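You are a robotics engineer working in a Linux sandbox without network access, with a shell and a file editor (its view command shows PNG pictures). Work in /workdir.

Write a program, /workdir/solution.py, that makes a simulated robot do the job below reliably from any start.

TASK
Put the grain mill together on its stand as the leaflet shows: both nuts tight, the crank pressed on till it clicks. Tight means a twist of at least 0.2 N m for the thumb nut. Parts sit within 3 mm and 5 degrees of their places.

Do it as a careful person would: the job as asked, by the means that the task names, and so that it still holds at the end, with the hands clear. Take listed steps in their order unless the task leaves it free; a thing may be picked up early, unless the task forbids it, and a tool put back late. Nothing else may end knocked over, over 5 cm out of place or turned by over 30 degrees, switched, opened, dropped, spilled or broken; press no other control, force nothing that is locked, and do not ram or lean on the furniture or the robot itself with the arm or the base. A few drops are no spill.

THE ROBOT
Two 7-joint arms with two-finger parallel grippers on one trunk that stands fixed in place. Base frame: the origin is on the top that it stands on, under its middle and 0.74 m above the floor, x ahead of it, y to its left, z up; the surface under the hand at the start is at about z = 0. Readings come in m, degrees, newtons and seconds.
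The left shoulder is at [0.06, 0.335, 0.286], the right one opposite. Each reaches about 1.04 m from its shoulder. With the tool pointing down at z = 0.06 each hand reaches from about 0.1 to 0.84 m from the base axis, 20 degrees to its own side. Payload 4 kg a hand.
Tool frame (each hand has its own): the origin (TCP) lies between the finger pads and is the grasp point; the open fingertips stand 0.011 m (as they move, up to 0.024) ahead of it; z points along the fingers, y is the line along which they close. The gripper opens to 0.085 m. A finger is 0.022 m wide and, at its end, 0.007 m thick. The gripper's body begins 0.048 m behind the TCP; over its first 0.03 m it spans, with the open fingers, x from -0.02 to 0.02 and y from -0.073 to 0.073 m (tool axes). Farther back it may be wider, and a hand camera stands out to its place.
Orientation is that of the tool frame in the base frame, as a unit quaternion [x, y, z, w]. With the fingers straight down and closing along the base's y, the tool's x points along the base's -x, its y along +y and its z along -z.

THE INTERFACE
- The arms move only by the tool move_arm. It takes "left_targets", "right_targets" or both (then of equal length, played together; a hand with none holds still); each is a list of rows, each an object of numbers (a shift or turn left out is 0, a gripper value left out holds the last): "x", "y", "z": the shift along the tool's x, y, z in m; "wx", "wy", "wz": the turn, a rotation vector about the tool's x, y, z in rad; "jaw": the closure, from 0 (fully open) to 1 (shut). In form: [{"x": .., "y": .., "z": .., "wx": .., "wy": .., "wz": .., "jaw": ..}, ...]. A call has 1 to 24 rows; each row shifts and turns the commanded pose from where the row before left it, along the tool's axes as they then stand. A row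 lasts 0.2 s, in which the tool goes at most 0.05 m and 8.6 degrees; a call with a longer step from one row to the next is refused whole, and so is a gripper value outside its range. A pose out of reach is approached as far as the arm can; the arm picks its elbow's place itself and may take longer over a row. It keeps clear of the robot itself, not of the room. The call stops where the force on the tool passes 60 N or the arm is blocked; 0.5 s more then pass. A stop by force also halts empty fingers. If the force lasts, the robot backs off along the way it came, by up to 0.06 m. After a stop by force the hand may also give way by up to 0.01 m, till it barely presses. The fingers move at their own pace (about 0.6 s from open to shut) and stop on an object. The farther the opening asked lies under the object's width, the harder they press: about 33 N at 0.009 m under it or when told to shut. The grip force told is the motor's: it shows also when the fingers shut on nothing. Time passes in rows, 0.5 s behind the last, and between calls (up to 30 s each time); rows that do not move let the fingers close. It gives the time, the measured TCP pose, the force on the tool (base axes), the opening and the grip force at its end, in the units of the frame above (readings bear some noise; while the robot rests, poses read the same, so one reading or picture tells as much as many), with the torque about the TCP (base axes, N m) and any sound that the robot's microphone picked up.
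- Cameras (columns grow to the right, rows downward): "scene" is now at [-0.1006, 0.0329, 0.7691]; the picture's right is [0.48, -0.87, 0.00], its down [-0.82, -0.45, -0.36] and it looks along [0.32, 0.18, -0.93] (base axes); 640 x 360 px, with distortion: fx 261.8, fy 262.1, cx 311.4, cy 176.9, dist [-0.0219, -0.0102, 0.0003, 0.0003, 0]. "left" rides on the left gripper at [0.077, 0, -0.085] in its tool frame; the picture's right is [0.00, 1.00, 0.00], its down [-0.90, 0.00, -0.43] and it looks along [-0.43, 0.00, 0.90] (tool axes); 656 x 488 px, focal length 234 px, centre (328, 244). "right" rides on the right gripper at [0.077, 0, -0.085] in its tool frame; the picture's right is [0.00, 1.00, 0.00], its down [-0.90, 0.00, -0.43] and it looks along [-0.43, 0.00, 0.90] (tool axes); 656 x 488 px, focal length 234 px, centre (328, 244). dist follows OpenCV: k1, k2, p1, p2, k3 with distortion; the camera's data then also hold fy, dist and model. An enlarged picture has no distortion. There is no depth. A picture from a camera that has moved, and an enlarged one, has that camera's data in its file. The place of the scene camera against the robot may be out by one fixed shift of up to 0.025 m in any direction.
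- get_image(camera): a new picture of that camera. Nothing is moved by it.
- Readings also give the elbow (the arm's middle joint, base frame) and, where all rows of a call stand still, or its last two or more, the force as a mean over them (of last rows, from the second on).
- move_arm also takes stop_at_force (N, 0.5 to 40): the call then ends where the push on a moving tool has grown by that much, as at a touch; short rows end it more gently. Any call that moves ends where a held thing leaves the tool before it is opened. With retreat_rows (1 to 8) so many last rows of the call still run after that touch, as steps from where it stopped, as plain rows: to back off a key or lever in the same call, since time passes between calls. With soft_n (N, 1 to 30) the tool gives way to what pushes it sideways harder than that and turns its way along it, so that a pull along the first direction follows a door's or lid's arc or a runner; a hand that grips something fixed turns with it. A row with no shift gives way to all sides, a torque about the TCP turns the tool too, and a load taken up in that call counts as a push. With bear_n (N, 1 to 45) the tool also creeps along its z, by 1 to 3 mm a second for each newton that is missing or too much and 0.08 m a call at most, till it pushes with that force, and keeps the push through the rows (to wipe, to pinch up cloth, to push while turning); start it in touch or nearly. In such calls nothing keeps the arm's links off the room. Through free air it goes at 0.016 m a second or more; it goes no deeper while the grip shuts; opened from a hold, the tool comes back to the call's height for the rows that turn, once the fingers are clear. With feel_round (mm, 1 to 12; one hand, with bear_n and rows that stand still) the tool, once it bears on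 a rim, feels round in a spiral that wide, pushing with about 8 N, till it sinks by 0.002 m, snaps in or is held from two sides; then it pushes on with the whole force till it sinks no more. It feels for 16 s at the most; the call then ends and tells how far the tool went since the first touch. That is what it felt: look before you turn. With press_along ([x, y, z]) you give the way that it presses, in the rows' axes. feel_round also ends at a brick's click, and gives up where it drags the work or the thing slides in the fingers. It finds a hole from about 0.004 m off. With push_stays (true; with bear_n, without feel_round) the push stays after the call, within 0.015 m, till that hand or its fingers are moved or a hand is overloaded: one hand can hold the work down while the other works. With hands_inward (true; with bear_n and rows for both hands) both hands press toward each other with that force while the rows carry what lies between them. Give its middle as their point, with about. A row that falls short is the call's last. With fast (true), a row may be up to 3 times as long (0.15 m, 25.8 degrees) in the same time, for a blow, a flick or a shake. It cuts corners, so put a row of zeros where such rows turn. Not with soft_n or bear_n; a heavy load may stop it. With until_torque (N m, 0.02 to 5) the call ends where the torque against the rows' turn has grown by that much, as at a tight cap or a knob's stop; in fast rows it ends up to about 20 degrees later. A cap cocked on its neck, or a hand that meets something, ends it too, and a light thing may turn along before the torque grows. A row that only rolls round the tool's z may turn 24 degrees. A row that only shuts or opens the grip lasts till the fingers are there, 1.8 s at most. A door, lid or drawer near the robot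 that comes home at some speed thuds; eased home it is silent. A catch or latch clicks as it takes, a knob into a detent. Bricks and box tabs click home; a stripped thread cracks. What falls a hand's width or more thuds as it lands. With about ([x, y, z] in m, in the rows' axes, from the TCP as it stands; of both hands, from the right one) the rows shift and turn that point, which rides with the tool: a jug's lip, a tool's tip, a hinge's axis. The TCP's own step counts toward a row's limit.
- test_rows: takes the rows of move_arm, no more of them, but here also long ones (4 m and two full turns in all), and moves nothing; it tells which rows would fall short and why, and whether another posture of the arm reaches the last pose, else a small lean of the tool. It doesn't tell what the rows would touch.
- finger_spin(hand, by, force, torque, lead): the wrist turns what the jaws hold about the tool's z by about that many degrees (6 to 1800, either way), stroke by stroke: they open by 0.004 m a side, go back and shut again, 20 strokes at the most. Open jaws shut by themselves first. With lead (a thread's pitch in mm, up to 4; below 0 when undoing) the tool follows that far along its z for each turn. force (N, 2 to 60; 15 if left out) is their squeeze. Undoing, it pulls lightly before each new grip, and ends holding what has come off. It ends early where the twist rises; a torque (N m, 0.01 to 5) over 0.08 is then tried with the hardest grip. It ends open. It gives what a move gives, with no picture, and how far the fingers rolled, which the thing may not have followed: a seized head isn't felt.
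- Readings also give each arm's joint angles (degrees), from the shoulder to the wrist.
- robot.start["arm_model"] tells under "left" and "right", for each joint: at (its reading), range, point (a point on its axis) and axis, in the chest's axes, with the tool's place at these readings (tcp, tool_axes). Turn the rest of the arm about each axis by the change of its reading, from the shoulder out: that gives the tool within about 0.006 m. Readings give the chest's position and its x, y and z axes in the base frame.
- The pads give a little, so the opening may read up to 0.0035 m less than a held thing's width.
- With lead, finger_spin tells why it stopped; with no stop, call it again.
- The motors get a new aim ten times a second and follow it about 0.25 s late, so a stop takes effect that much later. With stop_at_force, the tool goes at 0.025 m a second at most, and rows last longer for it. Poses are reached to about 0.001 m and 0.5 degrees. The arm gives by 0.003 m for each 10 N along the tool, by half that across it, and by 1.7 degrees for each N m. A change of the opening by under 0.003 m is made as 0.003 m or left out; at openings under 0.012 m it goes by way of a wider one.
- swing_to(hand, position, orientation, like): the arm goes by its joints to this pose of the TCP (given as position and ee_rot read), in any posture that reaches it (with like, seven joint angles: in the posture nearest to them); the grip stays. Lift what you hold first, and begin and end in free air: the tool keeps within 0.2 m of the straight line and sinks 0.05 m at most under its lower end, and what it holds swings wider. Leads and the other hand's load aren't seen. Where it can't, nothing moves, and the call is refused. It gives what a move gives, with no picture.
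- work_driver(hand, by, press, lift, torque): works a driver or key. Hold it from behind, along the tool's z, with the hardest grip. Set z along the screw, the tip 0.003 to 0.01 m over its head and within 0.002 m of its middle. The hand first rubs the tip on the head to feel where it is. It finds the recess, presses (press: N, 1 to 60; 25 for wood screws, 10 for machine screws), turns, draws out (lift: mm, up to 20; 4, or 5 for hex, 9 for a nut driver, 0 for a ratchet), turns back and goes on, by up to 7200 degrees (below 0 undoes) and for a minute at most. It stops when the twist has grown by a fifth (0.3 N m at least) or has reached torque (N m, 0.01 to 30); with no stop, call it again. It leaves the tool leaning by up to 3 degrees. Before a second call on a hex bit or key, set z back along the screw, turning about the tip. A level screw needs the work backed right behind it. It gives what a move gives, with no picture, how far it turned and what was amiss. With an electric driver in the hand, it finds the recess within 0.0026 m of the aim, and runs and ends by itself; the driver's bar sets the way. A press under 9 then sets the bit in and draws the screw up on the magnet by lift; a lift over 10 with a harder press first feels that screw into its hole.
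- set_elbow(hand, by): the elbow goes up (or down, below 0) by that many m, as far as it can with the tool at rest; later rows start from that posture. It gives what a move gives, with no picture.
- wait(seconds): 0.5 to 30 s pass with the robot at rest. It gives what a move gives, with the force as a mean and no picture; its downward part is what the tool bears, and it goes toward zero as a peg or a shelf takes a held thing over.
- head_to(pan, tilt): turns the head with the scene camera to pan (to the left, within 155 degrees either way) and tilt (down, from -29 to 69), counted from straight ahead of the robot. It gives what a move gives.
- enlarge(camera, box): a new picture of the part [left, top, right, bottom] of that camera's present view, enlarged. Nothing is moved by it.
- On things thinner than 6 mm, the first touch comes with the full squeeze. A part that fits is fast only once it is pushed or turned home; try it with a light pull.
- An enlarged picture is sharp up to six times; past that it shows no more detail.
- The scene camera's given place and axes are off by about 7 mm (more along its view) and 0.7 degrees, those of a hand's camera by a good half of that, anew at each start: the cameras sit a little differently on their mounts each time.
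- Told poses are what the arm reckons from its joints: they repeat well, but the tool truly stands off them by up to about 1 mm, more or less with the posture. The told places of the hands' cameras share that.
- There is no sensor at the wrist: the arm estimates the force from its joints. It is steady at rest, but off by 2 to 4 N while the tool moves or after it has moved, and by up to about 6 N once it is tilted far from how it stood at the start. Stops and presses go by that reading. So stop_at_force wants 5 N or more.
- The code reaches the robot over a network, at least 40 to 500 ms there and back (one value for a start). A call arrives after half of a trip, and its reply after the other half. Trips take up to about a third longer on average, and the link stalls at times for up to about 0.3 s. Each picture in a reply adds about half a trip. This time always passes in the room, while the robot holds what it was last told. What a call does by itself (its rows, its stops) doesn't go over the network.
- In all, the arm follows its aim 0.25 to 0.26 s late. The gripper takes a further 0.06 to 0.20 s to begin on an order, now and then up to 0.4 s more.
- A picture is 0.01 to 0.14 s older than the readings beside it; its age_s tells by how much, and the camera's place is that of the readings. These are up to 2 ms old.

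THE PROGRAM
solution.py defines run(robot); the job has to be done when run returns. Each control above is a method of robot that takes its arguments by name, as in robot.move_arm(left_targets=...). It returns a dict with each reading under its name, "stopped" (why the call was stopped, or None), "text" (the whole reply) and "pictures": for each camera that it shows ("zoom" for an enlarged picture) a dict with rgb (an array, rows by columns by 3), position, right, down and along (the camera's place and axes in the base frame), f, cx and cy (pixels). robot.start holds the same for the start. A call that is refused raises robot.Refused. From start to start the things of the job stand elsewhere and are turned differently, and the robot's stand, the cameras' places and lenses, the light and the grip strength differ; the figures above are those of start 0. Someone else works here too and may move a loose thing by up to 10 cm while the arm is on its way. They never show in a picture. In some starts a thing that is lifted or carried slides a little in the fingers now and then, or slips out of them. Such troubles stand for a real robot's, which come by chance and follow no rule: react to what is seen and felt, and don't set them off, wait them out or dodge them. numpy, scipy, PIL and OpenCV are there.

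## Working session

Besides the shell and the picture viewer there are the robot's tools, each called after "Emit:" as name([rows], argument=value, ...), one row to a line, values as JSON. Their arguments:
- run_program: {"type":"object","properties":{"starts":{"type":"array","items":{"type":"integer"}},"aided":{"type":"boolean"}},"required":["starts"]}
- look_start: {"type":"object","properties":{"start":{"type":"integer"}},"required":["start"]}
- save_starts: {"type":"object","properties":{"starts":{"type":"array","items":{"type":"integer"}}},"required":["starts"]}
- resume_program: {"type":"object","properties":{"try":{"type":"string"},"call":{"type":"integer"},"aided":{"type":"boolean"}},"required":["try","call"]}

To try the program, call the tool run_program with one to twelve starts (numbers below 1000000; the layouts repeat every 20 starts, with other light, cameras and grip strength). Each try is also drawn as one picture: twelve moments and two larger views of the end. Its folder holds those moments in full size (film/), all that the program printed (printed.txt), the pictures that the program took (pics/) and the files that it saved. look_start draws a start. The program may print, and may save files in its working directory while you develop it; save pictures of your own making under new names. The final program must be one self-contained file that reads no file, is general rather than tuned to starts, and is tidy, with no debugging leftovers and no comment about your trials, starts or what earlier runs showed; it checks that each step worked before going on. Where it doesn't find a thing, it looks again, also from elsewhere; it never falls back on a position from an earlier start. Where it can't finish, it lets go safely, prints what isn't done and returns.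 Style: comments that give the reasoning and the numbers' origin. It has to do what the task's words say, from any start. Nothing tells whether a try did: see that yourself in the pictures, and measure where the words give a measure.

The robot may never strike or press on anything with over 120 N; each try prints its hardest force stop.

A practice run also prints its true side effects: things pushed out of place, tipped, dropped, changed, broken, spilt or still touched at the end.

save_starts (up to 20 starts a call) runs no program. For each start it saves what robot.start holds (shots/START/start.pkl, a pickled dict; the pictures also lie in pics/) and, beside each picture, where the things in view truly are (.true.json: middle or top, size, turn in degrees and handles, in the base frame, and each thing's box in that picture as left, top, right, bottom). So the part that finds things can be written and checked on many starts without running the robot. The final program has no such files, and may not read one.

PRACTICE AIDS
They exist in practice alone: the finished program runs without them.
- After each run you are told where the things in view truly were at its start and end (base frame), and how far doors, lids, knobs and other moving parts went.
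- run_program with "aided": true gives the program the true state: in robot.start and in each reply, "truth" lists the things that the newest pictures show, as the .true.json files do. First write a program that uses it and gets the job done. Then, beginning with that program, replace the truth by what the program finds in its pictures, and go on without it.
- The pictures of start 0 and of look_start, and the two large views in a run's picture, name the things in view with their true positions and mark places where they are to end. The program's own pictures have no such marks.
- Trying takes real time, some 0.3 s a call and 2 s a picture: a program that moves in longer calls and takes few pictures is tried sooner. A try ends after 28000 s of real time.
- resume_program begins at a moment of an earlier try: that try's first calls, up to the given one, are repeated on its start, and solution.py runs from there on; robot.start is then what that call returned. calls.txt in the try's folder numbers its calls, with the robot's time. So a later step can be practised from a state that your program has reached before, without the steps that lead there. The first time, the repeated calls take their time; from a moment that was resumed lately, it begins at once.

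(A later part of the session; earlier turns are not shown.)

```bash
cd /workdir && cat src/70_job.py
```

```text
# ----------------------------------------------------------------------------------------------
# The job
# ----------------------------------------------------------------------------------------------

# From this height the cameras cover the bench in two rows of pictures. The box is the half of the
# view that looks most nearly straight down.
SURVEY_HEIGHT, SURVEY_BOX = 0.36, (164, 20, 492, 264)
SURVEY_PLACES = [(0.48, 0.11), (0.26, 0.11), (0.26, 0.35), (0.48, 0.35), (0.48, 0.59), (0.26, 0.59)]
PLACES_BETWEEN = [(0.37, 0.0), (0.37, 0.23), (0.37, 0.47)]
TOUCH = 9.0         # N; the force reading is off by up to 4 N while the tool moves
# Heights over a seat. By touch they are good to about 0.5 mm, and the task allows 3 mm. A single picture
# can be 4 mm out on a small part.
HOME, SEATED, LOOKS_SEATED = 0.8 * MM, 2.2 * MM, 4.5 * MM
TIGHT, ASKED = 0.2, 0.35    # N m: what the task wants of a nut, and what the wrist is asked for
PITCH = 1.0 * MM            # of the posts' M6 thread
THE_STAND = Rest(STAND, period=360)


class Job:
    def __init__(self, robot):
        self.robot = robot
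        self.arms = [Arm(robot, "left"), Arm(robot, "right")]
        self.bench = Bench(self.arms)

    # ---- getting about

    def rise(self, arm, height):
        if arm.aim[2, 3] < height - MM:
            arm.move(shift(z=height - arm.aim[2, 3]) @ arm.aim)

    def park(self, arm):
        x, y = SURVEY_PLACES[-1]
        home = shift(x, y * arm.side, SURVEY_HEIGHT) @ DOWN
        if apart(arm.aim, home)[0] > 0.01:
            self.rise(arm, CEILING + 0.025)
            arm.swing(home)

    def fly(self, arm, T, posture=None):
        """Swing one arm to a high pose, with the other out of its way."""
        for other in self.arms:
            if other is not arm:
                self.park(other)
        self.rise(arm, CEILING + 0.025)
        return arm.swing(T, posture)

    def hover(self, arm, *place):
        """Bring an empty hand to a high place to look from, with the fingers out of the camera's way."""
        # The camera looks ahead of the fingers. Near the robot the hand leans to see right up to its foot.
        there = self.fly(arm, shift(*place) @ DOWN @ turn("y", 8 if place[0] < 0.3 else 0))
        if there and arm.opening < FULL_OPENING - 3 * MM:
            arm.jaw(FULL_OPENING)
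        return there

    def arm_for(self, place):
        return self.arms[0 if place[1] > 0 else 1]

    def go_over(self, arm, stations):
        """Swing to over the first station that the robot does reach."""
        for station in stations[:3]:
            if self.fly(arm, station.above, station.posture) and arm.reaches(station.T):
                return station
            self.check_grip(arm)
            self.bench.barred.append((arm, station.T))
        raise Mishap(f"the {arm.name} arm doesn't get there")

    # ---- finding things

    def sweep(self, arm, places):
        """Pictures of the bench from over each (x, y) place that the arm reaches."""
        return [arm.enlarged(SURVEY_BOX) for place in places if self.hover(arm, *place, SURVEY_HEIGHT)]

    def survey(self):
        """Find the stand, set the cameras by it, and find the parts and whatever else stands about."""
        bench, own, views = self.bench, {}, {}
        for arm in self.arms:
            self.park(arm)
        for arm in self.arms:
            arm.jaw(FULL_OPENING)
            own[arm] = arm.look_at(fingertips(arm.opening), arm.T, 15 * MM)
            views[arm] = self.sweep(arm, [(x, y * arm.side) for x, y in SURVEY_PLACES[::-1]])
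            # The near row shows mostly bare bench.
            arm.white = np.median(np.vstack([v.rgb[::4, ::4].reshape(-1, 3) for v in views[arm] if v.eye[0] < 0.3]), axis=0)
            for view in views[arm]:
                view.bench = arm.white
        for more in ([], PLACES_BETWEEN):
            for arm in self.arms:
                views[arm] += self.sweep(arm, [(x, y * arm.side) for x, y in more])
            overview = [v for arm in self.arms for v in views[arm]]
            found = THE_STAND.find(overview, np.array([0.35, 0.0]), count=3)
            if found and found[0][0] > 0.3:
                break
        else:
            raise Mishap("the stand isn't in sight")
        stand = found[0][1]
        close = {arm: self.circle(arm, stand) for arm in self.arms[::-1]}
        stand = max((THE_STAND.judge(v, stand, 15 * MM, spin=8) for arm in close for v in close[arm]), key=lambda r: r[1], default=[stand])[0]
        bench.stand = calibrate({arm: [own[arm]] + views[arm] + close[arm] for arm in self.arms}, stand)
        # Big parts first: they are the surest, and their places are then ruled out for the small ones.
        for part in sorted(bench.parts + [bench.holder], key=lambda p: -p.shape.size.prod()):
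            if part.shape is not SPINDLE:
                self.identify(part, overview, part.rests[1:] if part.shape is CRANK else part.rests[:1])
        bench.part("spindle").T = bench.in_holder()
        bench.relief = map_relief(overview, bench.things() + [(ROBOT, np.eye(4))])

    def circle(self, arm, stand):
        """Views of the stand with the hand turned three ways, from as near as the arm gets."""
        views, shoulder = [], arm.chain.points[0, :2]
        for yaw in (0, 120, 240):
            for share in (1, 0.9, 0.8, 0.7):
                place = shoulder + share * (apply(stand, (-0.02, 0, 0))[:2] - shoulder)
                if self.fly(arm, shift(*place, 0.29) @ turn("z", yaw) @ DOWN):
                    views.append(arm.look_at(STAND, stand, 12 * MM))
                    break
        return views

    def identify(self, part, views, rests):
        """Take the best likeness of a part in the views as its place."""
        others, near = self.bench.things(part), self.bench.stand[:3, 3]
        taken = [(apply(T, shape.middle), shape.size[:2].min() / 2) for shape, T in others]
        found = [(part.odds(score, T[:3, 3], near), T, rest) for rest in rests for score, T in rest.find(views, near, others, taken) if score > 0.35]
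        if found:
            _, part.T, part.rest = max(found, key=lambda f: f[0])

    def examine(self, part, place, turns):
        """Look at a place from three sides. Gives the part's likeliest pose there and how well that agrees."""
        arm, size, views = self.arm_for(place), np.linalg.norm(part.shape.size), []
        for dx, dy in ((-0.09, 0), (0.02, 0.08), (0.02, -0.08)):       # of the camera, which is behind the TCP
            if self.hover(arm, np.clip(place[0] + dx + arm.camera[0, 3], 0.24, 0.5), place[1] + dy, 0.3):
                views.append(arm.look(place[None] + UP * size / 4, size / 2 + 15 * MM, max(part.shape.rough, 0.25 * MM)))
        return work_out(views, part.shape, turns, place, self.bench.things(part, place)) if views else (None, 0.0)

    def leads(self, part):
        """Places at which a lost part may lie: what it can have dropped onto or into, then what shows
        round where it was last, then what shows anywhere on the bench."""
        bench = self.bench
        near = bench.stand[:3, 3] if part.last is None else part.last
        for T in (None if part.seat is None else bench.seat(part), bench.in_holder() if part.shape is SPINDLE else None):
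            if T is not None and part.last is not None and np.linalg.norm(footing(part.shape, T)[:2] - near[:2]) < 0.04:
                yield footing(part.shape, T)
        x, y, views = np.clip(near[0] + 0.06, 0.26, 0.48), near[1], []
        for places in ([(x, y - 0.07), (x, y + 0.07)], [(x, y * side) for side in (1, -1) for x, y in SURVEY_PLACES]):
            for place in places:
                views += self.sweep(self.arm_for(place), [place])
            yield from bench.hints(part, views, near)[:3]

    def search(self, part):
        """Find out where and how a lost part lies."""
        bench = self.bench
        if part.shape is SPINDLE and bench.holder.T is None:
            self.search(bench.holder)
            part.T, part.rest = bench.in_holder(), part.rests[0]
            return
        for place in self.leads(part):
            T, score = self.examine(part, place, part.turns())
            if score > 0.25:
                part.settle(T)
                # The survey may have mapped it as something unknown.
                footprint = np.zeros(BENCH.shape, np.float32)
                stamp(footprint, BENCH, part.shape, part.T)
                bench.relief[grown(footprint, 4) > 0] = 0
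                return
            part.not_at.append(place)
        raise Mishap(f"the {part} isn't in sight")

    def spot(self, arm, part, reach):
        """Look at a part that should lie within `reach` of where it was seen, and correct its pose."""
        bench = self.bench
        thing = bench.holder if part.shape is SPINDLE and part.is_at(bench.in_holder(), 6 * MM) else part
        view = arm.look_at(thing.shape, thing.T, reach)
        others = [t for t in bench.things(part, part.T[:3, 3]) if t[1] is not thing.T]
        T, score = thing.rest.judge(view, thing.T, reach, others, spin=2)
        if score < 0.18:
            thing.doubt()
            part.T = None
            raise Mishap(f"the {part} isn't where it was seen")
        thing.T = T
        if thing is not part:
            part.T = fit([view], SPINDLE, T @ IN_HOLDER, (0.5 * MM, 0.5 * MM, 0.2 * MM, 1.5, 1.5, 0), 4 * MM, [(HOLDER, T)], T @ IN_HOLDER)[0]

    # ---- handling parts

    def take(self, part, plan):
        arm, hold = plan.arm, plan.hold
        station = self.go_over(arm, plan.picks)
        arm.jaw(hold.width + 2 * GAP)
        planned = part.T
        grip = inv(planned) @ station.T
        # Look from high up and again from close by: the part may be moved while the arm is on its way.
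        over = apply(planned, part.shape.hull)[:, 2].max() + 15 * MM - apply(station.T, hand_points(hold.width))[:, 2].min()
        for reach, lift in ((15 * MM, over), (6 * MM, 0)):
            self.spot(arm, part, reach)
            if np.greater(apart(part.T, planned), (6 * MM, 5)).any():
                raise Mishap(f"the {part} has moved")
            if lift:
                stopped = arm.move(shift(z=station.above[2, 3] - station.T[2, 3]) @ part.T @ grip, shift(z=lift) @ part.T @ grip)
            else:
                stopped = arm.move_exactly(shift(z=over - 10 * MM) @ part.T @ grip) or arm.move(part.T @ grip, pace=4 * MM, stop_at_force=TOUCH)
            if stopped:
                self.bench.barred.append((arm, station.T))
                raise Mishap(f"the hand was stopped on its way to the {part}")
        arm.jaw(0)
        if not holds_at(arm.opening, hold.width):
            closed_to = arm.opening
            arm.jaw(hold.width + 2 * GAP)
            part.lose(part.T)
            raise Mishap(f"the jaws closed to {closed_to / MM:.0f} mm on the {part}")
        arm.grasp = Grasp(part, plan)
        self.note_grasp(arm, part.T[2, 3])
        part.T = None
        self.go(arm, shift(z=20 * MM) @ arm.aim, pace=5 * MM)

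    def note_grasp(self, arm, level):
        """Measure how a part sits in the hand while it still rests on a known level: one picture tells
        its place well only where its height is known."""
        grasp, shape = arm.grasp, arm.grasp.part.shape
        arm.rest()
        T = arm.T @ grasp.T
        T = shift(z=level - T[2, 3]) @ T
        view = arm.look_at(shape, T, 5 * MM)
        T = fit([view], shape, T, (MM, 0.3 * MM, 0, 0, 0, 1 if grasp.part.rest.period else 0), 2 * MM, frame=arm.T @ grasp.pads)[0]
        grasp.T = grasp.seen = inv(arm.T) @ T
        grasp.seen, grasp.agreement = self.in_hand(arm, view, MM)

    def in_hand(self, arm, view, reach, others=()):
        """The held part's pose in the tool frame by a view. The pads leave it free to slide and turn between them."""
        grasp = arm.grasp
        T, agreement = fit([view], grasp.part.shape, arm.T @ grasp.seen, (2 * MM, 0.3 * MM, 2 * MM, 0.5, 3, 0.5), reach, others, arm.T @ grasp.pads)
        return inv(arm.T) @ T, agreement

    def gauge(self, arm):
        """Look whether the part has slid in the fingers, and allow for it. Tells whether it still shows
        about as well as when it was taken."""
        grasp, shape = arm.grasp, arm.grasp.part.shape
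        arm.rest()
        self.check_grip(arm)
        view = arm.look_at(shape, arm.T @ grasp.seen, 6 * MM)
        seen, agreement = self.in_hand(arm, view, 4 * MM, self.mill())
        before, now = (view.project(apply(arm.T @ T, shape.hull)) for T in (grasp.seen, seen))
        if np.linalg.norm(now - before, axis=1).mean() / view.scale(arm.T[:3, 3]) > 0.6 * MM:
            grasp.T, grasp.seen = seen @ inv(grasp.seen) @ grasp.T, seen
        return agreement > max(0.5 * grasp.agreement, 0.15)

    def check_seating(self, arm):
        if not self.gauge(arm) or lean(arm.T @ arm.grasp.T) > 8:
            raise Mishap(f"the {arm.grasp.part} has shifted in the fingers")

    def check_grip(self, arm):
        grasp = arm.grasp
        if grasp and not holds_at(arm.opening, grasp.width):
            arm.rested = False
            arm.rest()      # jaws that have lost their hold take about half a second to shut
            if arm.opening > SHUT:
                grasp.width = arm.opening
                raise Mishap(f"the {grasp.part} hangs askew in the fingers")
            grasp.part.lose(arm.T @ grasp.T)
            arm.grasp = None
            raise Mishap(f"the {grasp.part} slipped out")

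    def go(self, arm, *goals, exactly=False, **how):
        """Move with a part in the hand. Tells why the move stopped, or None."""
        stopped = (arm.move_exactly if exactly else arm.move)(*goals, **how)
        self.check_grip(arm)
        return stopped

    def carry(self, arm, stations):
        """Carry the part to over the first station that the robot does reach."""
        for station in stations[:3]:
            for way in self.bench.ways(arm, station.T)[:3]:
                if arm.reaches(*way, station.T):
                    if self.go(arm, *way, pace=0.05):
                        self.bench.barred.append((arm, station.T))
                        raise Mishap(f"the {arm.grasp.part} was stopped on its way")
                    return station
        self.go(arm, shift(z=max(0, stations[0].above[2, 3] - arm.aim[2, 3])) @ arm.aim)
        return self.go_over(arm, stations)

    def let_go(self, arm):
        """Open the jaws a little, so that they touch nothing else, and draw the hand up."""
        arm.grasp = None
        if arm.aim[2, 3] < arm.T[2, 3] - 2 * MM:
            arm.move(shift(z=-MM) @ arm.T)      # a hand that still pushes would spring down as it opens
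        arm.jaw(arm.opening + 2 * RELEASE_GAP)
        arm.move(*[shift(z=z * MM) @ arm.aim for z in (5, 12, 25, 45)])

    def set_down(self, arm, stations, grip, rest):
        """Lower the held part at one of the stations till it touches, and let go."""
        grasp, part = arm.grasp, arm.grasp.part
< truncated lines 288-377 >
...overs, key=shown)

    def line_up(self, arm, station, seat):
        """Hold the part over its seat and look. Gives the part's poses at its gates, and its seat as seen from there."""
        grasp, part = arm.grasp, arm.grasp.part
        tool = self.lookout(arm, seat) @ inv(grasp.T)
        if arm.aim[2, 3] < tool[2, 3]:
            self.go(arm, shift(z=tool[2, 3] - arm.aim[2, 3]) @ arm.aim, tool, pace=10 * MM)
        elif self.go(arm, shift(z=arm.aim[2, 3] - tool[2, 3]) @ tool, tool, pace=5 * MM, stop_at_force=TOUCH):
            self.bench.barred.append((arm, station.T))
            raise Mishap(f"the {part} was stopped on its way down")
        self.check_seating(arm)
        seen = self.sight_stand(arm)
        seat, gates = seen @ inv(self.bench.stand) @ seat, []
        for gate, height in part.gates.items():
            off = {"spindle": self.sight_spindle, "posts": self.sight_posts}[gate](arm, seen) if gate != "fixed" else np.zeros(3)
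            gates.append(shift(*off + (height - part.seat[2, 3]) * UP) @ seat)
        return gates, seat

    def lower(self, arm, gates, seat):
        """Thread the part through its gates and lower it till it touches."""
        grip = inv(arm.grasp.T)
        self.go(arm, shift(z=(arm.aim @ arm.grasp.T)[2, 3] - gates[0][2, 3]) @ gates[0] @ grip, shift(z=4 * MM) @ gates[0] @ grip,
                exactly=True, pace=10 * MM)
        legs = []
        for gate, after in zip(gates, gates[1:] + [seat]):
            depth = gate[2, 3] - after[2, 3]
            legs.append((shift(z=-min(5 * MM, depth / 2)) @ gate, 2 * MM))
            if depth > 15 * MM:
                legs += [(shift(z=depth / 2) @ after, 5 * MM), (shift(z=4 * MM) @ after, 5 * MM)]
        poses, paces = zip(*legs, (shift(z=-3 * MM) @ seat, 2 * MM))
        self.go(arm, *[T @ grip for T in poses], pace=paces, stop_at_force=TOUCH)

    def thread(self, part, plan):
        """Carry a part over, and lower and press it onto its seat. Gives its pose there."""
        arm = plan.arm
        station = self.carry(arm, plan.places)
        # (force, whether to feel round). A bush sits tight in its bore; any other part that stops short
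        # stands on a rim. A part that is down isn't pressed: that would only make the spindle lean.
        snug = part.shape is BUSH
        pushes = [(12, False), (25, False), (35, False), (20, True), (45, False)] if snug else [(12, False), (20, True), (30, False)]
        for attempt in range(3):
            gates, seat = self.line_up(arm, station, station.T @ inv(plan.grip))
            self.lower(arm, gates, seat)

            def over(T):
                return (arm.T @ arm.grasp.T)[2, 3] - T[2, 3]

            for force, feel in pushes:
                # The loose spindle would only follow a hand that feels round on its top.
                on_spindle = "spindle" in part.gates and over(gates[0]) > -1.5 * MM
                if over(seat) - part.proud < SEATED or on_spindle and force > 12:
                    break
                self.press(arm, force, **dict(feel_round=2 + attempt) if feel else {})
            if over(seat) - part.proud < SEATED:
                return shift(z=part.proud) @ seat
        raise Mishap(f"the {part} stays {(over(seat) - part.proud) / MM:.0f} mm over its seat")

    def inspect(self, arm, part, T):
        """Whether a part that was let go on the stand shows at a pose. From where the hand is, the spindle
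        may hide it, so a doubt is settled from three sides."""
        view = arm.look_at(part.shape, T, 8 * MM)
        seen, agreement = fit([view], part.shape, T, (0.5 * MM, 0.5 * MM, 3 * MM, 1, 1, 1 if part.rests[0].period else 0), 4 * MM, self.mill(part))
        if agreement < 0.2 or seen[2, 3] - T[2, 3] > LOOKS_SEATED:
            seen, agreement = self.examine(part, footing(part.shape, T), [pose(T[:3, :3])])
        return agreement > 0.2 and np.linalg.norm(apply(seen, part.shape.middle) - apply(T, part.shape.middle)) < LOOKS_SEATED + MM

    def put_on(self, part, plan):
        T = self.thread(part, plan)
        self.let_go(plan.arm)
        if not self.inspect(plan.arm, part, T):
            part.lose(T)
            raise Mishap(f"the {part} doesn't show on its seat")
        return T

    def slide_in(self, part, plan):
        """Set the bin down before its slot, and carry it half in."""
        arm, grasp = plan.arm, plan.arm.grasp
        before, half_in = self.bench.stand @ BEFORE_SLOT, self.bench.stand @ HALF_IN
        self.carry(arm, plan.places)
        self.check_seating(arm)
        self.go(arm, before @ shift(z=10 * MM) @ inv(grasp.T), pace=10 * MM)
        self.go(arm, before @ shift(z=-3 * MM) @ inv(grasp.T), pace=2 * MM, stop_at_force=TOUCH)
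        # Let it settle level on the plate, whatever it did in the fingers.
        self.press(arm, 6)
        arm.jaw(arm.opening + 2 * RELEASE_GAP)
        arm.jaw(0)
        self.check_grip(arm)
        grasp.T = inv(arm.T) @ pose(before[:3, :3], (arm.T @ grasp.T)[:3, 3])
        self.note_grasp(arm, before[2, 3])
        grip = shift(z=2.5 * MM) @ inv(grasp.T)       # clear of the plate
        self.go(arm, before @ grip, exactly=True)
        if grasp.agreement < 0.15:
            raise Mishap("the bin didn't settle on the plate")
        if self.go(arm, half_in @ grip, pace=4 * MM, stop_at_force=TOUCH):
            self.go(arm, before @ grip)
            raise Mishap("the bin caught in its slot")
        self.go(arm, shift(z=-3 * MM) @ arm.aim, pace=2 * MM, stop_at_force=TOUCH)
        self.let_go(arm)
        return half_in

    # ---- making parts fast

    def approach(self, part, poses, opening, strokes=()):
        """Bring an empty hand over the handiest of the tool poses at a part. Gives the arm and that pose."""
        found = self.bench.stations(poses, hand_points(opening), self.bench.terrain(poses[0][:3, 3], part), CEILING + 0.025, strokes)
        ranked = sorted(((s.cost + np.abs(s.posture - arm.posture).max() / 70, arm, s) for arm in found for s in found[arm]), key=lambda r: r[0])
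        if not ranked:
            raise Mishap(f"no hand has room at the {part}")
        arm = ranked[0][1]
        station = self.go_over(arm, [s for _, a, s in ranked if a is arm])
        arm.jaw(opening)
        return arm, station.T

    def push_home(self, part):
        """Push the bin to the end of its slot, with the side of the shut fingers on its knob."""
        seat = self.bench.stand @ part.seat
        way, length = seat[:3, 0], 10 * MM - (inv(seat) @ part.T)[0, 3]
        start = seat @ shift(BIN.hull[:, 0].min() - PAD * MM - length, 0, 29 * MM)
        # The tips reach 9 mm past the knob's middle. Close to its own column an arm needs to lean the hand aside.
        poses = [start @ turn("x", aside) @ turn("z", yaw) @ DOWN @ shift(z=9 * MM - tip_ahead(0)) for aside in (0, -20, 20, -40, 40) for yaw in (0, 180)]
        arm, T = self.approach(part, poses, 0, [shift(*length * way)])
        home = shift(*length * way) @ T
        arm.move(shift(z=0.06) @ T)
        if arm.move(T, pace=5 * MM, stop_at_force=TOUCH):
            raise Mishap("the hand met something on its way to the bin's knob")
        arm.move(shift(*-8 * MM * way) @ home, pace=4 * MM, stop_at_force=TOUCH) or arm.move(shift(*3 * MM * way) @ home, pace=1.5 * MM, stop_at_force=TOUCH)
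        for force in (10, 20, 30):
            self.press(arm, force, way)
            short = (home - arm.T)[:3, 3] @ way
            if short < SEATED:
                break
        part.T = seat @ shift(x=-short)
        arm.move(shift(*-8 * MM * way) @ arm.T, shift(*0.05 * UP - 8 * MM * way) @ arm.T)
        if abs(short) > SEATED:
            raise Mishap(f"the bin stands {short / MM:.0f} mm short of its place")
        part.done = True

    def spin(self, nut, most):
        """Spin a thumb nut down its post by so many degrees, or till it is tight. Gives the torque that it ended on."""
        seat = self.bench.stand @ nut.seat
        # The tips keep 8 mm over the bridge: enough pad on the nut, and the links pass over the spindle.
        hold = Hold(25.6, 8)
        arm, T = self.approach(nut, [T @ hold.T for T in nut.rest.alike(seat)], hold.width + 2 * GAP)
        arm.move(shift(z=25 * MM) @ T)
        seen, agreement = fit([arm.look_at(NUT, nut.T, 5 * MM)], NUT, nut.T, (MM, MM, 0, 0, 0, 0), 2 * MM, self.mill(nut))
        place = T[:3, 3] + (seen - seat)[:3, 3] * (1, 1, 0) * (agreement > 0.3)
        turned, torque = 0.0, 0.0
        for _ in range(8):      # a call gives about 2.5 turns
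            if arm.move(pose(arm.aim[:3, :3], place), pace=4 * MM, stop_at_force=TOUCH):
                raise Mishap(f"the hand met something on its way to the {nut}")
            reply = arm.read(self.robot.finger_spin(hand=arm.name, by=float(np.clip(most - turned, 60, 1800)), force=15, torque=ASKED, lead=PITCH / MM))
            arm.aim, arm.rested, turned = arm.T, False, turned + reply["fingers rolled"]
            if reply["stopped"]:
                told = re.search(r"([\d.]+) N m", reply["stopped"])
                torque = float(told[1]) if told else ASKED * ("torque asked for" in reply["stopped"])
            if reply["stopped"] or turned > most - 120:
                break
        arm.move(shift(z=45 * MM) @ arm.aim)
        nut.T = shift(z=max(seat[2, 3] - nut.T[2, 3], -turned / 360 * PITCH)) @ nut.T
        if not self.inspect(arm, nut, seat):
            raise Mishap(f"the {nut} isn't down on the bridge")
        return torque

    def tighten(self, nut):
        """A nut that is tightened alone tips the bridge over the hopper's rim. So the first one stops a
        turn short of the bridge, and then both are tightened by turns, at least twice each."""
        other = next(p for p in self.bench.parts if p.shape is NUT and p is not nut)
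        if not other.mounted:
            self.spin(nut, (nut.T[2, 3] - nut.seat[2, 3] - PITCH) / PITCH * 360)
            return
        torques = []
        for one in [nut, other] * 4:
            torques.append(self.spin(one, 4000))
            if len(torques) >= 4 and min(torques[-2:]) > 1.2 * TIGHT:
                nut.done = other.done = True
                return
        raise Mishap("the nuts don't come tight")

    def tamp(self, part, top, opening, is_home):
        """Press on a part's top (mm over its underside) with the fingertips, harder each time, till
        is_home(its height over the seat). Gives the arm and that height."""
        home = self.bench.stand @ part.seat @ shift(z=top * MM + tip_ahead(opening))
        arm, T = self.approach(part, [home @ turn("z", yaw) @ DOWN for yaw in range(0, 360, 30)], opening)
        arm.move(shift(z=15 * MM) @ T)
        arm.move(shift(z=-3 * MM) @ T, pace=2 * MM, stop_at_force=TOUCH)
        for force in (15, 30, 38, 45):
            self.press(arm, force)
            high = arm.T[2, 3] - T[2, 3]
            if is_home(high):
                break
        arm.move(shift(z=45 * MM) @ T)
        return arm, high

    def press_in(self, bush):
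        """A tight bush may have slid up between the pads; the fingertips tell its true height. They
        open enough to pass the spindle."""
        _, high = self.tamp(bush, 18, 15 * MM, lambda high: high < HOME)
        if abs(high) > SEATED:
            bush.mounted = False
            bush.lose(bush.T)
            raise Mishap(f"the {bush} stands {high / MM:.0f} mm over its seat")
        bush.done = True

    def click_on(self, crank):
        """Press the crank's hub down with the shut fingers till it clicks."""
        def is_home(high):
            return high < SEATED and any(re.search("snap|click", arm.heard) for arm in self.arms)

        seat = self.bench.stand @ crank.seat
        arm, high = self.tamp(crank, 17.5, 0, is_home)
        arm.jaw(FULL_OPENING)
        if not (is_home(high) and self.inspect(arm, crank, seat)):
            raise Mishap("the crank hasn't clicked home")
        crank.T, crank.done = seat, True

    # ---- the steps

    def bring(self, part):
        """Move a part onto the stand, or one step nearer to that."""
        bench = self.bench
        for arm in self.arms:
            if arm.grasp:
                self.put_back(arm)
        for lost in [p for p in bench.parts if p.T is None and (p is part or p.last is not None)]:
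            self.search(lost)
        if part.gates and part.is_at(bench.seat(part), LOOKS_SEATED + part.proud):
            part.T, part.mounted = bench.seat(part), True
            return
        if part.shape is BIN and self.set_aside(bench.in_the_lane()):
            return
        plan, rest = bench.route(part)
        if not plan:
            neighbours = sorted((p for p in bench.loose() if p is not part), key=lambda p: apart(p.T, part.T)[0])
            if not self.set_aside(p for p in neighbours if apart(p.T, part.T)[0] < 0.15):
                bench.barred.clear()
                part.doubt()
                raise Mishap(f"no hand has room to take the {part}")
            return
        self.take(part, plan)
        if rest:
            self.set_down(plan.arm, plan.places, plan.grip, rest)
        else:
            for arm in self.arms:
                arm.heard = ""
            part.T = self.put_on(part, plan) if part.gates else self.slide_in(part, plan)
            part.mounted = True

    def mount(self, part):
        make_fast = {BIN: self.push_home, BUSH: self.press_in, NUT: self.tighten, CRANK: self.click_on}.get(part.shape)
        mishaps = []
        for _ in range(20):
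            try:
                if not part.mounted:
                    self.bring(part)
                elif make_fast:
                    return make_fast(part)
                else:
                    part.done = True
                    return
            except (Mishap, self.robot.Refused) as mishap:
                mishaps.append(str(mishap))
                if mishaps.count(str(mishap)) > 4:
                    raise
                print(f"Trying anew: {mishap}.")
        raise Mishap(f"the {part} doesn't go on")

    def finish(self):
        """Let go of whatever is still held, and take the hands away."""
        for arm in self.arms:
            try:
                if arm.grasp:
                    self.put_back(arm)
            except (Mishap, self.robot.Refused):
                if arm.grasp:
                    # With no free spot in reach, it is lowered onto whatever is under it.
                    arm.move(shift(z=-arm.aim[2, 3]) @ arm.aim, pace=4 * MM, stop_at_force=TOUCH)
                    self.let_go(arm)
            self.park(arm)


def run(robot):
    job = Job(robot)
    try:
        job.survey()
        for part in job.bench.parts:
            job.mount(part)
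    except (Mishap, robot.Refused) as mishap:
        print(f"Giving up: {mishap}.")
    job.finish()
    undone = [part.name for part in job.bench.parts if not part.done]
    print(f"Not done: {', '.join(undone)}." if undone else "The mill is together.")
```

```bash
cd /workdir && sed -n 284,382p src/70_job.py
```

```text
    def set_down(self, arm, stations, grip, rest):
        """Lower the held part at one of the stations till it touches, and let go."""
        grasp, part = arm.grasp, arm.grasp.part
        goal = inv(ALOFT) @ self.carry(arm, stations).T @ inv(grip)
        self.gauge(arm)
        tool = goal @ inv(grasp.T)
        self.go(arm, *[shift(z=z) @ tool for z in (max(arm.aim[2, 3] - tool[2, 3], 12 * MM), 12 * MM, -5 * MM)],
                pace=(5 * MM, 5 * MM, 2 * MM), stop_at_force=TOUCH)
        self.press(arm, 6)
        self.let_go(arm)
        if rest is part.rest:
            part.T = goal
        else:
            part.lose(goal)     # it may not have stayed as it was put

    def put_back(self, arm):
        """Free the hand of a part that didn't go on."""
        part, bench, grip = arm.grasp.part, self.bench, inv(arm.grasp.T)
        points = hand_points(arm.opening, arm.opening + 2 * RELEASE_GAP)
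        choices = [rest.at(spot) for rest in part.rests[part.shape is SPINDLE:] for spot in bench.free_spots(part)]
        if part.shape is SPINDLE and bench.holder.T is not None:
            choices.insert(0, part.rests[0].alike(bench.in_holder()))
        for goals in choices:
            stations = bench.stations([ALOFT @ T @ grip for T in goals], points, bench.terrain(goals[0][:3, 3]),
                                      carrying_height(part.shape, goals[0], grip))[arm]
            if stations:
                return self.set_down(arm, stations, grip, None)
        raise Mishap(f"there is no room to put the {part} down")

    def set_aside(self, parts):
        """Move the first of the parts that can be moved to a free spot. Tells whether there was one."""
        for part in parts:
            plan = self.bench.way_aside(part)
            if plan:
                self.take(part, plan)
                self.set_down(plan.arm, plan.places, plan.grip, part.rest)
                return True
        return False

    def press(self, arm, force, way=-UP, **how):
        arm.press(force, way, **how)
        self.check_grip(arm)

    # ---- putting parts on

    def mill(self, but=None):
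        """(shape, pose) of the stand and of the parts on it."""
        return [(STAND, self.bench.stand)] + [(p.shape, p.T) for p in self.bench.parts if p.mounted and p is not but]

    def sight_stand(self, arm):
        """The stand's pose as this camera sees it from here. The arm's own small errors then drop out,
        since the part in the hand is measured from the same place."""
        stand, grasp = self.bench.stand, arm.grasp
        view = arm.look(apply(stand, STAND.solids[1].hull()), 8 * MM)
        return fit([view], STAND, stand, (0.6 * MM, 0.6 * MM, 0, 0, 0, 0.1), 2.5 * MM,
                   self.mill()[1:] + [(grasp.part.shape, arm.T @ grasp.T)], stand @ shift(z=DECK * MM))[0]

    def sight_spindle(self, arm, stand):
        """How far the spindle's top lies from over its foot. It leans as far as the play in its bush allows."""
        spindle = self.bench.part("spindle")
        upright, top = stand @ spindle.seat, np.array([[0, 0, SPINDLE.size[2]]])
        view = arm.look(apply(upright, top), 16 * MM)
        others = self.mill(spindle)[1:] + [(arm.grasp.part.shape, arm.T @ arm.grasp.T)]
        leans = [(0, 0)] + [(r * np.cos(a), r * np.sin(a)) for r, n in ((1.5, 6), (3, 12)) for a in np.arange(n) * 2 * np.pi / n]
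        T, agreement = max((fit([view], SPINDLE, upright @ turn("x", a) @ turn("y", b), (0.4 * MM, 0.4 * MM, 0, 1, 1, 0), 2 * MM, others, upright)
                            for a, b in leans), key=lambda f: f[1])
        return (apply(T, top) - apply(upright, top))[0] * (1, 1, 0) * (agreement > 0.4)

    def sight_posts(self, arm, stand):
        """How far the tops of the posts that the part goes on lie from where they should."""
        part = arm.grasp.part
        posts = [p for p in POSTS if p.T[1, 3] * part.seat[1, 3] >= 0]
        view = arm.look(apply(stand, [p.T[:3, 3] + POST_TOP * MM * UP for p in posts]), 14 * MM)
        T, agreement = fit([view], Shape(*posts), stand, (MM, MM, 0, 0, 0, 0), 3 * MM, self.mill()[1:] + [(part.shape, arm.T @ arm.grasp.T)], stand)
        return (T[:3, 3] - stand[:3, 3]) * (agreement > 0.4)

    def lookout(self, arm, seat):
        """The nearest pose over its seat at which the held part doesn't hide the top that it goes on first."""
        grasp, part = arm.grasp, arm.grasp.part
        gate, height = next(iter(part.gates.items()))
        if gate == "fixed":
            return shift(z=height + 10 * MM - seat[2, 3]) @ seat
        top = seat[:3, 3] * (1, 1, 0) + height * UP + circle(10, 0, 0, 0).hull()
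        top = np.vstack([top, top - 10 * MM * UP])
        facing = turn("z", attitude(seat @ inv(grasp.T))[0])
        hovers = [shift(*apply(facing, (back * MM, side * MM, (SPINDLE_TOP + 10) * MM - seat[2, 3]))) @ seat
                  for back, side in sorted(itertools.product((0, 18, 24, 30, 38), (0, -28, 28)), key=np.linalg.norm)]

        def shown(T):
            tool = T @ inv(grasp.T)
            return in_sight(top, (tool @ arm.camera)[:3, 3], [(part.shape, T), (fingers(arm.opening), tool)]).mean()

        return max(hovers, key=shown)

    def line_up(self, arm, station, seat):
        """Hold the part over its seat and look. Gives the part's poses at its gates, and its seat as seen from there."""
        grasp, part = arm.grasp, arm.grasp.part
        tool = self.lookout(arm, seat) @ inv(grasp.T)
```

```bash
cd /workdir && cat src/50_arm.py src/55_hand.py
```

```text
# ----------------------------------------------------------------------------------------------
# One arm: its joints, its moves and its camera
# ----------------------------------------------------------------------------------------------

# Fingers down, closing along the base's y, the camera on the robot's side of the hand.
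DOWN = pose(np.diag([-1.0, 1.0, -1.0]))
FULL_OPENING, SHUT = 85 * MM, 1.2 * MM      # empty jaws read less than SHUT
GIVE = 0.4 * MM         # for each newton that the tool pushes with


def tip_ahead(opening):
    """How far the fingertips stand ahead of the TCP. Each finger rides on a 57.5 mm link that stands
    37 mm out when open, which gives the 11 to 24 mm of the robot's description."""
    out = 37 * MM - (FULL_OPENING - opening) / 2
    return np.sqrt((57.5 * MM) ** 2 - out ** 2) - 33 * MM


class Chain:
    """An arm's kinematics, for many postures at once. Joint angles in degrees."""

    def __init__(self, model, chest):
        self.zero = np.array(model["at"], float)
        self.low, self.high = np.array(model["range"], float).T
        self.points = np.array(model["point"], float) + chest
        self.axes = unit(np.array(model["axis"], float))
        self.tool = pose(Rotation.from_matrix(np.array(model["tool_axes"]).T).as_matrix(), np.array(model["tcp"]) + chest)
        self.cross = np.array([np.cross(np.eye(3), a) for a in self.axes])

    def forward(self, q):
        """The tool's poses, and the joints' points and axes."""
        a = np.radians(np.atleast_2d(q) - self.zero)
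        T = np.tile(np.eye(4), (len(a), 1, 1))
        points, axes = [], []
        for i, K in enumerate(self.cross):
            points.append(T[:, :3, :3] @ self.points[i] + T[:, :3, 3])
            axes.append(T[:, :3, :3] @ self.axes[i])
            step = np.tile(np.eye(4), (len(a), 1, 1))
            step[:, :3, :3] += np.sin(a[:, i])[:, None, None] * K + (1 - np.cos(a[:, i]))[:, None, None] * (K @ K)
            step[:, :3, 3] = self.points[i] - step[:, :3, :3] @ self.points[i]
            T = T @ step
        return T @ self.tool, np.stack(points, 1), np.stack(axes, 1)

    def follow(self, q, goals):
        """The postures that reach the goals from q with joint 3 held, and how much room (degrees) they
        leave to the joints' ends and to the stretched elbow and wrist; -1 where out of reach."""
        q = np.array(q, float)
        use = np.array([1, 1, 0, 1, 1, 1, 1.0])
        for _ in range(14):
            T, points, axes = self.forward(q)
            miss = np.hstack([goals[:, :3, 3] - T[:, :3, 3],
                              0.3 * Rotation.from_matrix(goals[:, :3, :3] @ T[:, :3, :3].transpose(0, 2, 1)).as_rotvec()])
            if np.abs(miss).max() < 0.2 * MM:
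                break
            J = np.concatenate([np.cross(axes, T[:, None, :3, 3] - points), 0.3 * axes], axis=2) * use[:, None]
            step = np.degrees(J @ np.linalg.solve(J.transpose(0, 2, 1) @ J + 1e-4 * np.eye(6), miss[..., None]))[..., 0]
            q += step * np.minimum(1, 30 / np.maximum(np.abs(step).max(1, keepdims=True), 1e-9))
        return q, np.where(np.abs(miss).max(1) < MM, self.room(q), -1.0)

    def room(self, q):
        return np.minimum(np.minimum(q - self.low, self.high - q).min(1), np.minimum(q[:, 3] - 18, np.abs(q[:, 5]) - 4))

    def solve(self, goals, swivel=0.0):
        """Postures with the elbow up, or swivelled aside by joint 3, and their room."""
        wrist = goals[:, :3, 3] - goals[:, :3, 2] * np.linalg.norm(self.tool[:3, 3] - self.points[5]) - self.points[1]
        side = np.sign(self.axes[0, 2])
        q = np.tile([0.0, 25, 0, 90, 0, 65, 0], (len(goals), 1))
        q[:, 2] = swivel
        q[:, 0] = side * np.degrees(np.arctan2(wrist[:, 1], wrist[:, 0])) + 0.7 * swivel
        T = self.forward(q)[0]
        roll = np.arctan2(np.sum(goals[:, :3, 0] * T[:, :3, 1], 1), np.sum(goals[:, :3, 0] * T[:, :3, 0], 1))
        q[:, 6] = np.degrees(roll) * np.sign(self.axes[6] @ self.tool[:3, 2])
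        q, room = self.follow(q, goals)
        reached = (room != -1)
        q = wrap(q)
        return q, np.where(reached, self.room(q), -1.0)


class Arm:
    def __init__(self, robot, name):
        self.robot, self.name, self.side = robot, name, 1 if name == "left" else -1
        self.chain = Chain(robot.start["arm_model"][name], np.array(robot.start["chest position"]))
        self.offset = np.zeros(3)                   # the tool's true place against its told one
        self.heard = ""
        self.read(robot.start)
        self.aim, self.rested = self.T, True        # aim: the pose from which the next rows count
        picture = robot.start["pictures"][name]
        axes = Rotation.from_matrix(np.column_stack([picture["right"], picture["down"], picture["along"]]))
        self.lens = View(picture, pose(axes.as_matrix(), picture["position"]))
        self.camera = inv(self.T) @ self.lens.T     # in the tool frame
        self.white = BENCH_RGB                      # the bench's colour in this camera
        self.grasp = None

    def read(self, reply):
        n = self.name
        self.reply, self.heard = reply, self.heard + str(reply.get("heard") or "")
        self.T = pose(Rotation.from_quat(reply[n + "_ee_rot"]).as_matrix(), reply[n + "_position"] + self.offset)
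        self.force = np.array(reply[n + "_wrist_force"], float)
        self.opening, self.posture = reply[n + "_width"], np.array(reply[n + "_joint angles"], float)
        return reply

    def rows(self, goals, pace, roll=8.0):
        """Rows along straight lines from the commanded pose through the goals; one pace for all or one for each."""
        rows, at = [], self.aim
        for goal, step in zip(goals, np.broadcast_to(pace, len(goals))):
            way, spin = goal[:3, 3] - at[:3, 3], log_rot(at[:3, :3].T @ goal[:3, :3])
            n = int(max(1, np.ceil(np.linalg.norm(way) / step), np.ceil(np.degrees(np.linalg.norm(spin)) / roll)))
            for k in range(n):
                axes = at[:3, :3] @ exp_rot(spin * k / n)
                rows.append(dict(zip(("x", "y", "z", "wx", "wy", "wz"), map(float, np.r_[axes.T @ way, spin] / n))))
            at = goal
        return rows

    def send(self, rows, **how):
        for first in range(0, len(rows), 24):
            reply = self.read(self.robot.move_arm(**{self.name + "_targets": rows[first:first + 24]}, **how))
            if reply["stopped"]:
                break
        self.rested = False
        return reply

    def move(self, *goals, pace=0.03, **how):
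        """Go straight through the goals, at most `pace` m a row. Tells why it stopped, or None."""
        stopped = self.send(self.rows(goals, pace), **how)["stopped"]
        if not stopped and np.greater(apart(self.T, goals[-1]), (6 * MM, 4)).any():
            stopped = "it fell short"       # of a joint's end, or to keep clear of the robot itself
        self.aim = self.T if stopped else goals[-1]
        return stopped

    def move_exactly(self, *goals, **how):
        """As move, and then make up for what the arm's own readings say is missing."""
        stopped = self.move(*goals, **how)
        if not stopped:
            self.rest()
            if apart(self.T, self.aim)[0] > 0.25 * MM:
                self.aim = self.T
                self.move(goals[-1])
        return stopped

    def reaches(self, *goals):
        """Whether the robot would go all the way through the goals."""
        goals = goals[::-1][::1 + len(goals) // 12][::-1]
        return "fall short" not in self.robot.test_rows(**{self.name + "_targets": self.rows(goals, 1.0, 90)})["text"]

    def swing(self, goal, posture=None, halvings=2):
        """Go to a pose by the joints. Tells whether it got there."""
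        if posture is None:
            swivels = np.array([0.0, -35, 35, -70, 70])
            postures, room = self.chain.solve(np.array([goal] * len(swivels)), swivels)
            if room.max() < 2:
                return False
            posture = postures[np.argmax(np.minimum(room, 15) - np.abs(swivels) / 30)]
        try:
            self.read(self.robot.swing_to(hand=self.name, position=(goal[:3, 3] - self.offset).tolist(), like=posture.tolist(),
                                          orientation=Rotation.from_matrix(goal[:3, :3]).as_quat().tolist()))
        except self.robot.Refused:
            # Where a leaning tool turns far round, the joints' way sags too much. Raise its middle.
            middle = (self.posture + posture)[None] / 2
            via = self.chain.forward(middle)[0]
            via[0, 2, 3] = max(via[0, 2, 3], min(self.T[2, 3], goal[2, 3]))
            middle, room = self.chain.follow(middle, via)
            return bool(halvings and room[0] > 0 and self.swing(via[0], middle[0], halvings - 1) and self.swing(goal, posture, halvings - 1))
        self.aim, self.rested = self.T if self.reply["stopped"] else goal, False
        return not self.reply["stopped"]

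    def press(self, force, way, **how):
        """Push with a force for a second or two. The aim is then beyond the tool by what the arm gives."""
        self.send([{}] * 8, bear_n=force, press_along=(self.aim[:3, :3].T @ way).tolist(), **how)
        self.aim = shift(*GIVE * max(0, -self.force @ way) * way) @ self.T

    def jaw(self, opening):
        self.send([dict(jaw=float(np.clip(1 - opening / FULL_OPENING, 0, 1)))])

    def rest(self):
        """The arm creeps on for about half a second after a move, and a picture is older than its readings."""
        if not self.rested:
            self.read(self.robot.wait(seconds=0.5))
            self.rested = True

    def enlarged(self, box):
        self.rest()
        picture = self.robot.enlarge(camera=self.name, box=[float(v) for v in box])["pictures"]["zoom"]
        view = View(picture, self.T @ self.camera, self.white)
        view.covers = [(fingers(self.opening), self.T)]
        return view

    def look(self, points, margin, rough=0.1 * MM):
        """A picture, enlarged so that it just holds the points and a margin round them: six times at
        most, and no more than makes a detail of the size `rough` about a pixel wide."""
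        self.rest()
        points = (points[:, None] + margin * np.vstack([np.eye(3), -np.eye(3)])).reshape(-1, 3)
        points, size = apply(inv(self.T @ self.camera), points), self.lens.size
        at = np.clip(self.lens.pixels(points), 0, size)
        share = max((np.ptp(at, axis=0) / size).max(), 1 / 6, rough * self.lens.f / points[:, 2].mean() / 1.3)
        half = size * min(share, 0.99) / 2
        middle = np.clip((at.min(0) + at.max(0)) / 2, half, size - half)
        return self.enlarged(np.r_[middle - half, middle + half])

    def look_at(self, shape, T, margin):
        return self.look(apply(T, shape.hull), margin, shape.rough)


def calibrate(sightings, stand):
    """Find how each camera sits on its hand and how far each tool is off its told place, from the
    hand's own fingers and from the stand seen from several sides. sightings: for each arm its views,
    the one of its fingers first. Corrects the arms and the views, and gives the stand's pose."""
    def marks(view, shape, T):
        points = Trace(view, shape, T, 0).local
        points = points[::max(1, len(points) // 30)]
        return view, points, view.project(apply(T, points))

    arms, on_hand, on_stand = list(sightings), [], []
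    for n, arm in enumerate(arms):
        view = sightings[arm][0]
        tool, along, tips = view.covers.pop()[1], view.T[:3, 2], fingertips(arm.opening)
        T = max((slide(view, tips, shift(*along * depth * MM) @ tool, 10 * MM, along=along) for depth in range(-16, 17)), key=lambda r: r[1])[0]
        on_hand.append(marks(view, tips, fit([view], tips, T, (2 * MM, 2 * MM, 2 * MM, 0.5, 0.5, 0.5), MM)[0]))
        for view in sightings[arm][1:]:
            if showing(view, STAND, stand) > 0.75:
                T, agreement = fit([view], STAND, slide(view, STAND, stand, 15 * MM)[0], (4 * MM, 4 * MM, 5 * MM, 0.7, 0.7, 1.5), 3 * MM)
                if agreement > 0.35:
                    on_stand.append((n, view.T @ inv(arm.camera), *marks(view, STAND, T)))
    # How far each may be off: the stand on the bench; by the robot's description each camera on its
    # mount, and each tool from its told pose, throughout and in the single view.
    sigma = np.array([[10 * MM, 10 * MM, 0, 0, 0, 0.03]] + [[4 * MM] * 3 + [0.006] * 3] * 2 + [[0.8 * MM] * 3 + [0] * 3] * 2
                     + [[0.4 * MM] * 3 + [0.001] * 3] * len(on_stand))

    def poses(x):
        P = [twist(v) for v in x.reshape(-1, 6) * sigma]
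        return stand @ P[0], [arm.camera @ mount for arm, mount in zip(arms, P[1:3])], P[3:5], P[5:]

    def miss(x):
        T, cameras, offsets, errors = poses(x)
        seen = [(inv(camera), *marked) for camera, marked in zip(cameras, on_hand)]
        seen += [(inv(offsets[n] @ tool @ error @ cameras[n]) @ T, *marked) for error, (n, tool, *marked) in zip(errors, on_stand)]
        return np.concatenate([(view.pixels(apply(P, points)) - at).ravel() for P, view, points, at in seen])

    x = np.zeros(sigma.size)
    for spread in (30, 2):
        x, _ = descend(miss, x, 1.0, spread)
    T, cameras, offsets, _ = poses(x)
    for arm, camera, offset in zip(arms, cameras, offsets):
        for view in sightings[arm]:
            view.T = offset @ view.T @ inv(arm.camera) @ camera
        arm.camera, arm.offset, arm.aim, arm.T = camera, offset[:3, 3], offset @ arm.aim, offset @ arm.T
    return T
# ----------------------------------------------------------------------------------------------
# The hand's bulk, and the room for it
# ----------------------------------------------------------------------------------------------

# In the tool frame, in mm, from the robot's description and from pictures of one hand by the other.
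PAD = 11.0      # half a finger's width
HAND_BODY = Shape(
    Block((-20, -40, -95), (20, 40, -48)),
    Lathe([(0, -135), (37.5, -135), (37.5, -85), (0, -85)]),
    Lathe([(0, -360), (47, -360), (47, -135), (0, -135)]),
    Block((-58, -18, -119), (-37, 18, -84)),
    Block((37, -21, -116), (64, 21, -100)), Block((64, -21, -116), (93, 21, -85)),      # the camera on its bracket
    Block((37, -45, -160), (76, 45, -141))).surface(4 * MM)


def fingers(opening):
    """Pads, sloping backs, spring links and drivers at an opening."""
    w, t = opening / 2 / MM, tip_ahead(opening) / MM
    return Shape(*[solid for s in (-1, 1) for solid in (
        Block((-PAD, s * w, t - 38), (PAD, s * (w + 7.5), t)),
        *[Block((-7.5, s * w, t - 32), (7.5, s * (w + 11 + up * 0.47), t - up)) for up in (7, 12, 17, 22, 27)],
        Block((-13.5, s * w, t - 62), (13.5, s * (w + 31), t - 32)),
        Block((-19.5, s * min(w, 12), -55), (19.5, s * (w + 14), t - 38)),
        Block((-13.5, 0, -95), (13.5, s * (62 + w / 4), -50)))])


def fingertips(opening):
    """The edges of the fingertips that their own camera sees well: round the light strip on each
    one's side, and the outline of its pad."""
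    w, t = opening / 2 / MM, tip_ahead(opening) / MM
    return Shape(*[solid for s in (-1, 1) for solid in (
        Block((-PAD, s * (w + 1.07), t - 37.5), (PAD, s * (w + 6.3), t - 3.9), rims=lambda x, y, z: x > 10),
        Block((-PAD, s * w, t - 37.5), (PAD, s * (w + 1.07), t), rims=lambda x, y, z: abs(y) < w + 0.1 and (x < -10 or z > t - 1)))])


def hand_points(*openings):
    return np.vstack([HAND_BODY] + [fingers(opening).surface(3 * MM) for opening in openings])


class Hold:
    """A way to take a thing that rests on a level. The hand leans by `tilt`, with its camera up, and
    closes across `width`. The lowest corner of its pads is `low` over the level, and the spot `at`
    lies `aside` from that corner along the tips' edge. All in mm. `cost` ranks the holds of one thing;
    one that isn't `firm` only serves to move it about on the bench."""

    def __init__(self, width, low, tilt=0, aside=PAD, at=(0, 0), yaw=0, cost=0.0, firm=True):
        self.width, self.cost, self.firm = width * MM, cost + abs(tilt) / 60, firm
        spot = shift(at[0] * MM, at[1] * MM, (low + aside * np.sin(np.radians(tilt))) * MM) @ turn("z", yaw)
        self.frame = shift(z=5 * MM) @ spot       # at the pads; y across them
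        self.T = spot @ DOWN @ turn("y", tilt) @ shift((PAD - aside) * MM, 0, -tip_ahead(self.width))


def holds_at(opening, width):
    """Whether the jaws read as they should on a width. The pads give by up to 3.5 mm."""
    return max(width - 4.5 * MM, SHUT) < opening < width + 3.5 * MM


# The robot's own fixed parts: the arms' columns, and the head's mast with its foot and bracket.
MAST = np.array([-0.07, 0.0])
ROBOT = Shape(
    *[Lathe([(0, 0), (56, 0), (56, 420), (0, 420)], at=(60, y, 0)) for y in (-335, 335)],
    Lathe([(0, 0), (58, 0), (58, 140), (0, 140)]), Block((-150, -30, 0), (75, 30, 140)), Block((-150, -40, 0), (-30, 40, 800)))


def stamp(height, grid, shape, T):
    """Raise a height map to a shape's top."""
    hull = apply(T, shape.hull)
    (i0, i1), (j0, j1) = grid.cells(np.array([hull.min(0), hull.max(0)]))
    window = np.s_[i0:i1 + 1, j0:j1 + 1]
    height[window] = np.maximum(height[window], heights(shape, T, grid.places[window]))


def grown(height, cells):
    return cv2.dilate(height, cv2.getStructuringElement(cv2.MORPH_ELLIPSE, (2 * cells + 1,) * 2))


class Terrain:
    """The heights round a place, to the mm. A hand comes and goes straight down and up, so it has a
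    free way if all of it ends above them."""
    MARGINS = (0, 1, 2, 4, 7, 11)       # mm

    def __init__(self, place, relief, things):
        self.grid = Grid(place[:2] - 0.33, place[:2] + 0.33, MM)
        height = relief[BENCH.cells(self.grid.places)]
        for shape, T in things:
            stamp(height, self.grid, shape, T)
        # Heights are known better than places, so the margin over things is a quarter of that beside them.
        self.levels = [grown(np.where(height > 0, height + m * MM / 4, 0).astype(np.float32), m) for m in self.MARGINS]

    def clearance(self, poses, points):
        """For each pose the margin (mm) that the points keep; -1 where they would hit something."""
        margins = np.full(len(poses), -1.0)
        for i, T in enumerate(poses):
            at = apply(T, points)
            cells = self.grid.cells(at)
            for margin, level in zip(self.MARGINS, self.levels):
                if np.any(at[:, 2] <= level[cells]):
                    break
                margins[i] = margin
        return margins


def outline_mask(view, things):
    """The pixels that the (shape, pose) things cover, with a fringe for the error of their poses."""
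    mask = np.zeros(view.size[::-1], np.uint8)
    for shape, T in things:
        for solid in shape.solids:
            corners = apply(inv(view.T) @ T @ solid.T, solid.hull())
            if corners[:, 2].max() > 0.02:
                corners[:, 2] = np.maximum(corners[:, 2], 0.02)
                cv2.fillConvexPoly(mask, cv2.convexHull(np.clip(view.pixels(corners), -2e4, 2e4).astype(np.int32)), 1)
    return grown(mask, 5)


def map_relief(views, things):
    """The heights of all that isn't among the known things: leaflets, the wall, other people's work."""
    known = [outline_mask(v, things + v.covers) for v in views]
    bare = np.any([v.from_above(v.paint("bench"), 0, BENCH) > 0.6 for v in views], axis=0)
    under = np.zeros(BENCH.shape, np.float32)
    for shape, T in things:
        stamp(under, BENCH, shape, T)
    ground = cv2.morphologyEx((bare | (grown(under, 3) > 0)).astype(np.uint8), cv2.MORPH_OPEN, np.ones((5, 5)))
    # Where the ground ends at the back stands a leaflet, which leans back by 30 degrees, or the wall.
    x = BENCH.places[..., 0]
    labels = ndimage.label((ground == 0) & (x > 0.2))[0]
    foot = ndimage.median_filter(np.where(labels == labels[-1, 0], x, 1).min(0), 101, mode="nearest")
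    back = np.where(x > np.percentile(foot, 95), 1.0, np.clip((x - foot) * np.tan(np.radians(60)), 0, 0.28))
    # A cell of space is filled if no view sees bench through it and two see some other thing. Rays
    # that end on known things or at the back tell nothing.
    step, open_ground, marks = 15 * MM, (x < foot - 15 * MM) & (x > 0), []
    for v, hidden in zip(views, known):
        rays = v.on_level(np.stack(np.meshgrid(*map(np.arange, v.size)), axis=-1), 0)
        marks.append(np.uint8(255 * np.dstack([v.paint("bench"), (1 - v.paint("bench")) * open_ground[BENCH.cells(rays)]]) * (1 - hidden[..., None])))
    filled = []
    for z in np.arange(0, 0.25, step):
        seen = np.array([v.from_above(mark, z, BENCH) > 0.6 * 255 for v, mark in zip(views, marks)])
        solid = ~seen[..., 0].any(0) & (seen[..., 1].sum(0) >= 2)
        filled.append(cv2.morphologyEx(solid.astype(np.uint8), cv2.MORPH_OPEN, np.ones((2, 2))))
    labels, count = ndimage.label(filled, np.ones((3, 3, 3)))
    # What counts stands on the bench with a foot of 1.5 square cm or more, outside of the 30 mm of
    # deep shade round the tall things that are known.
    standing = np.bincount(labels[0][(labels[0] > 0) & (grown(under, 15) < 0.04)], minlength=count + 1) > 36
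    for n, layer in enumerate(labels):
        back = np.maximum(back, standing[layer] * step * (n + 1))
    return grown(back.astype(np.float32), 1)
```

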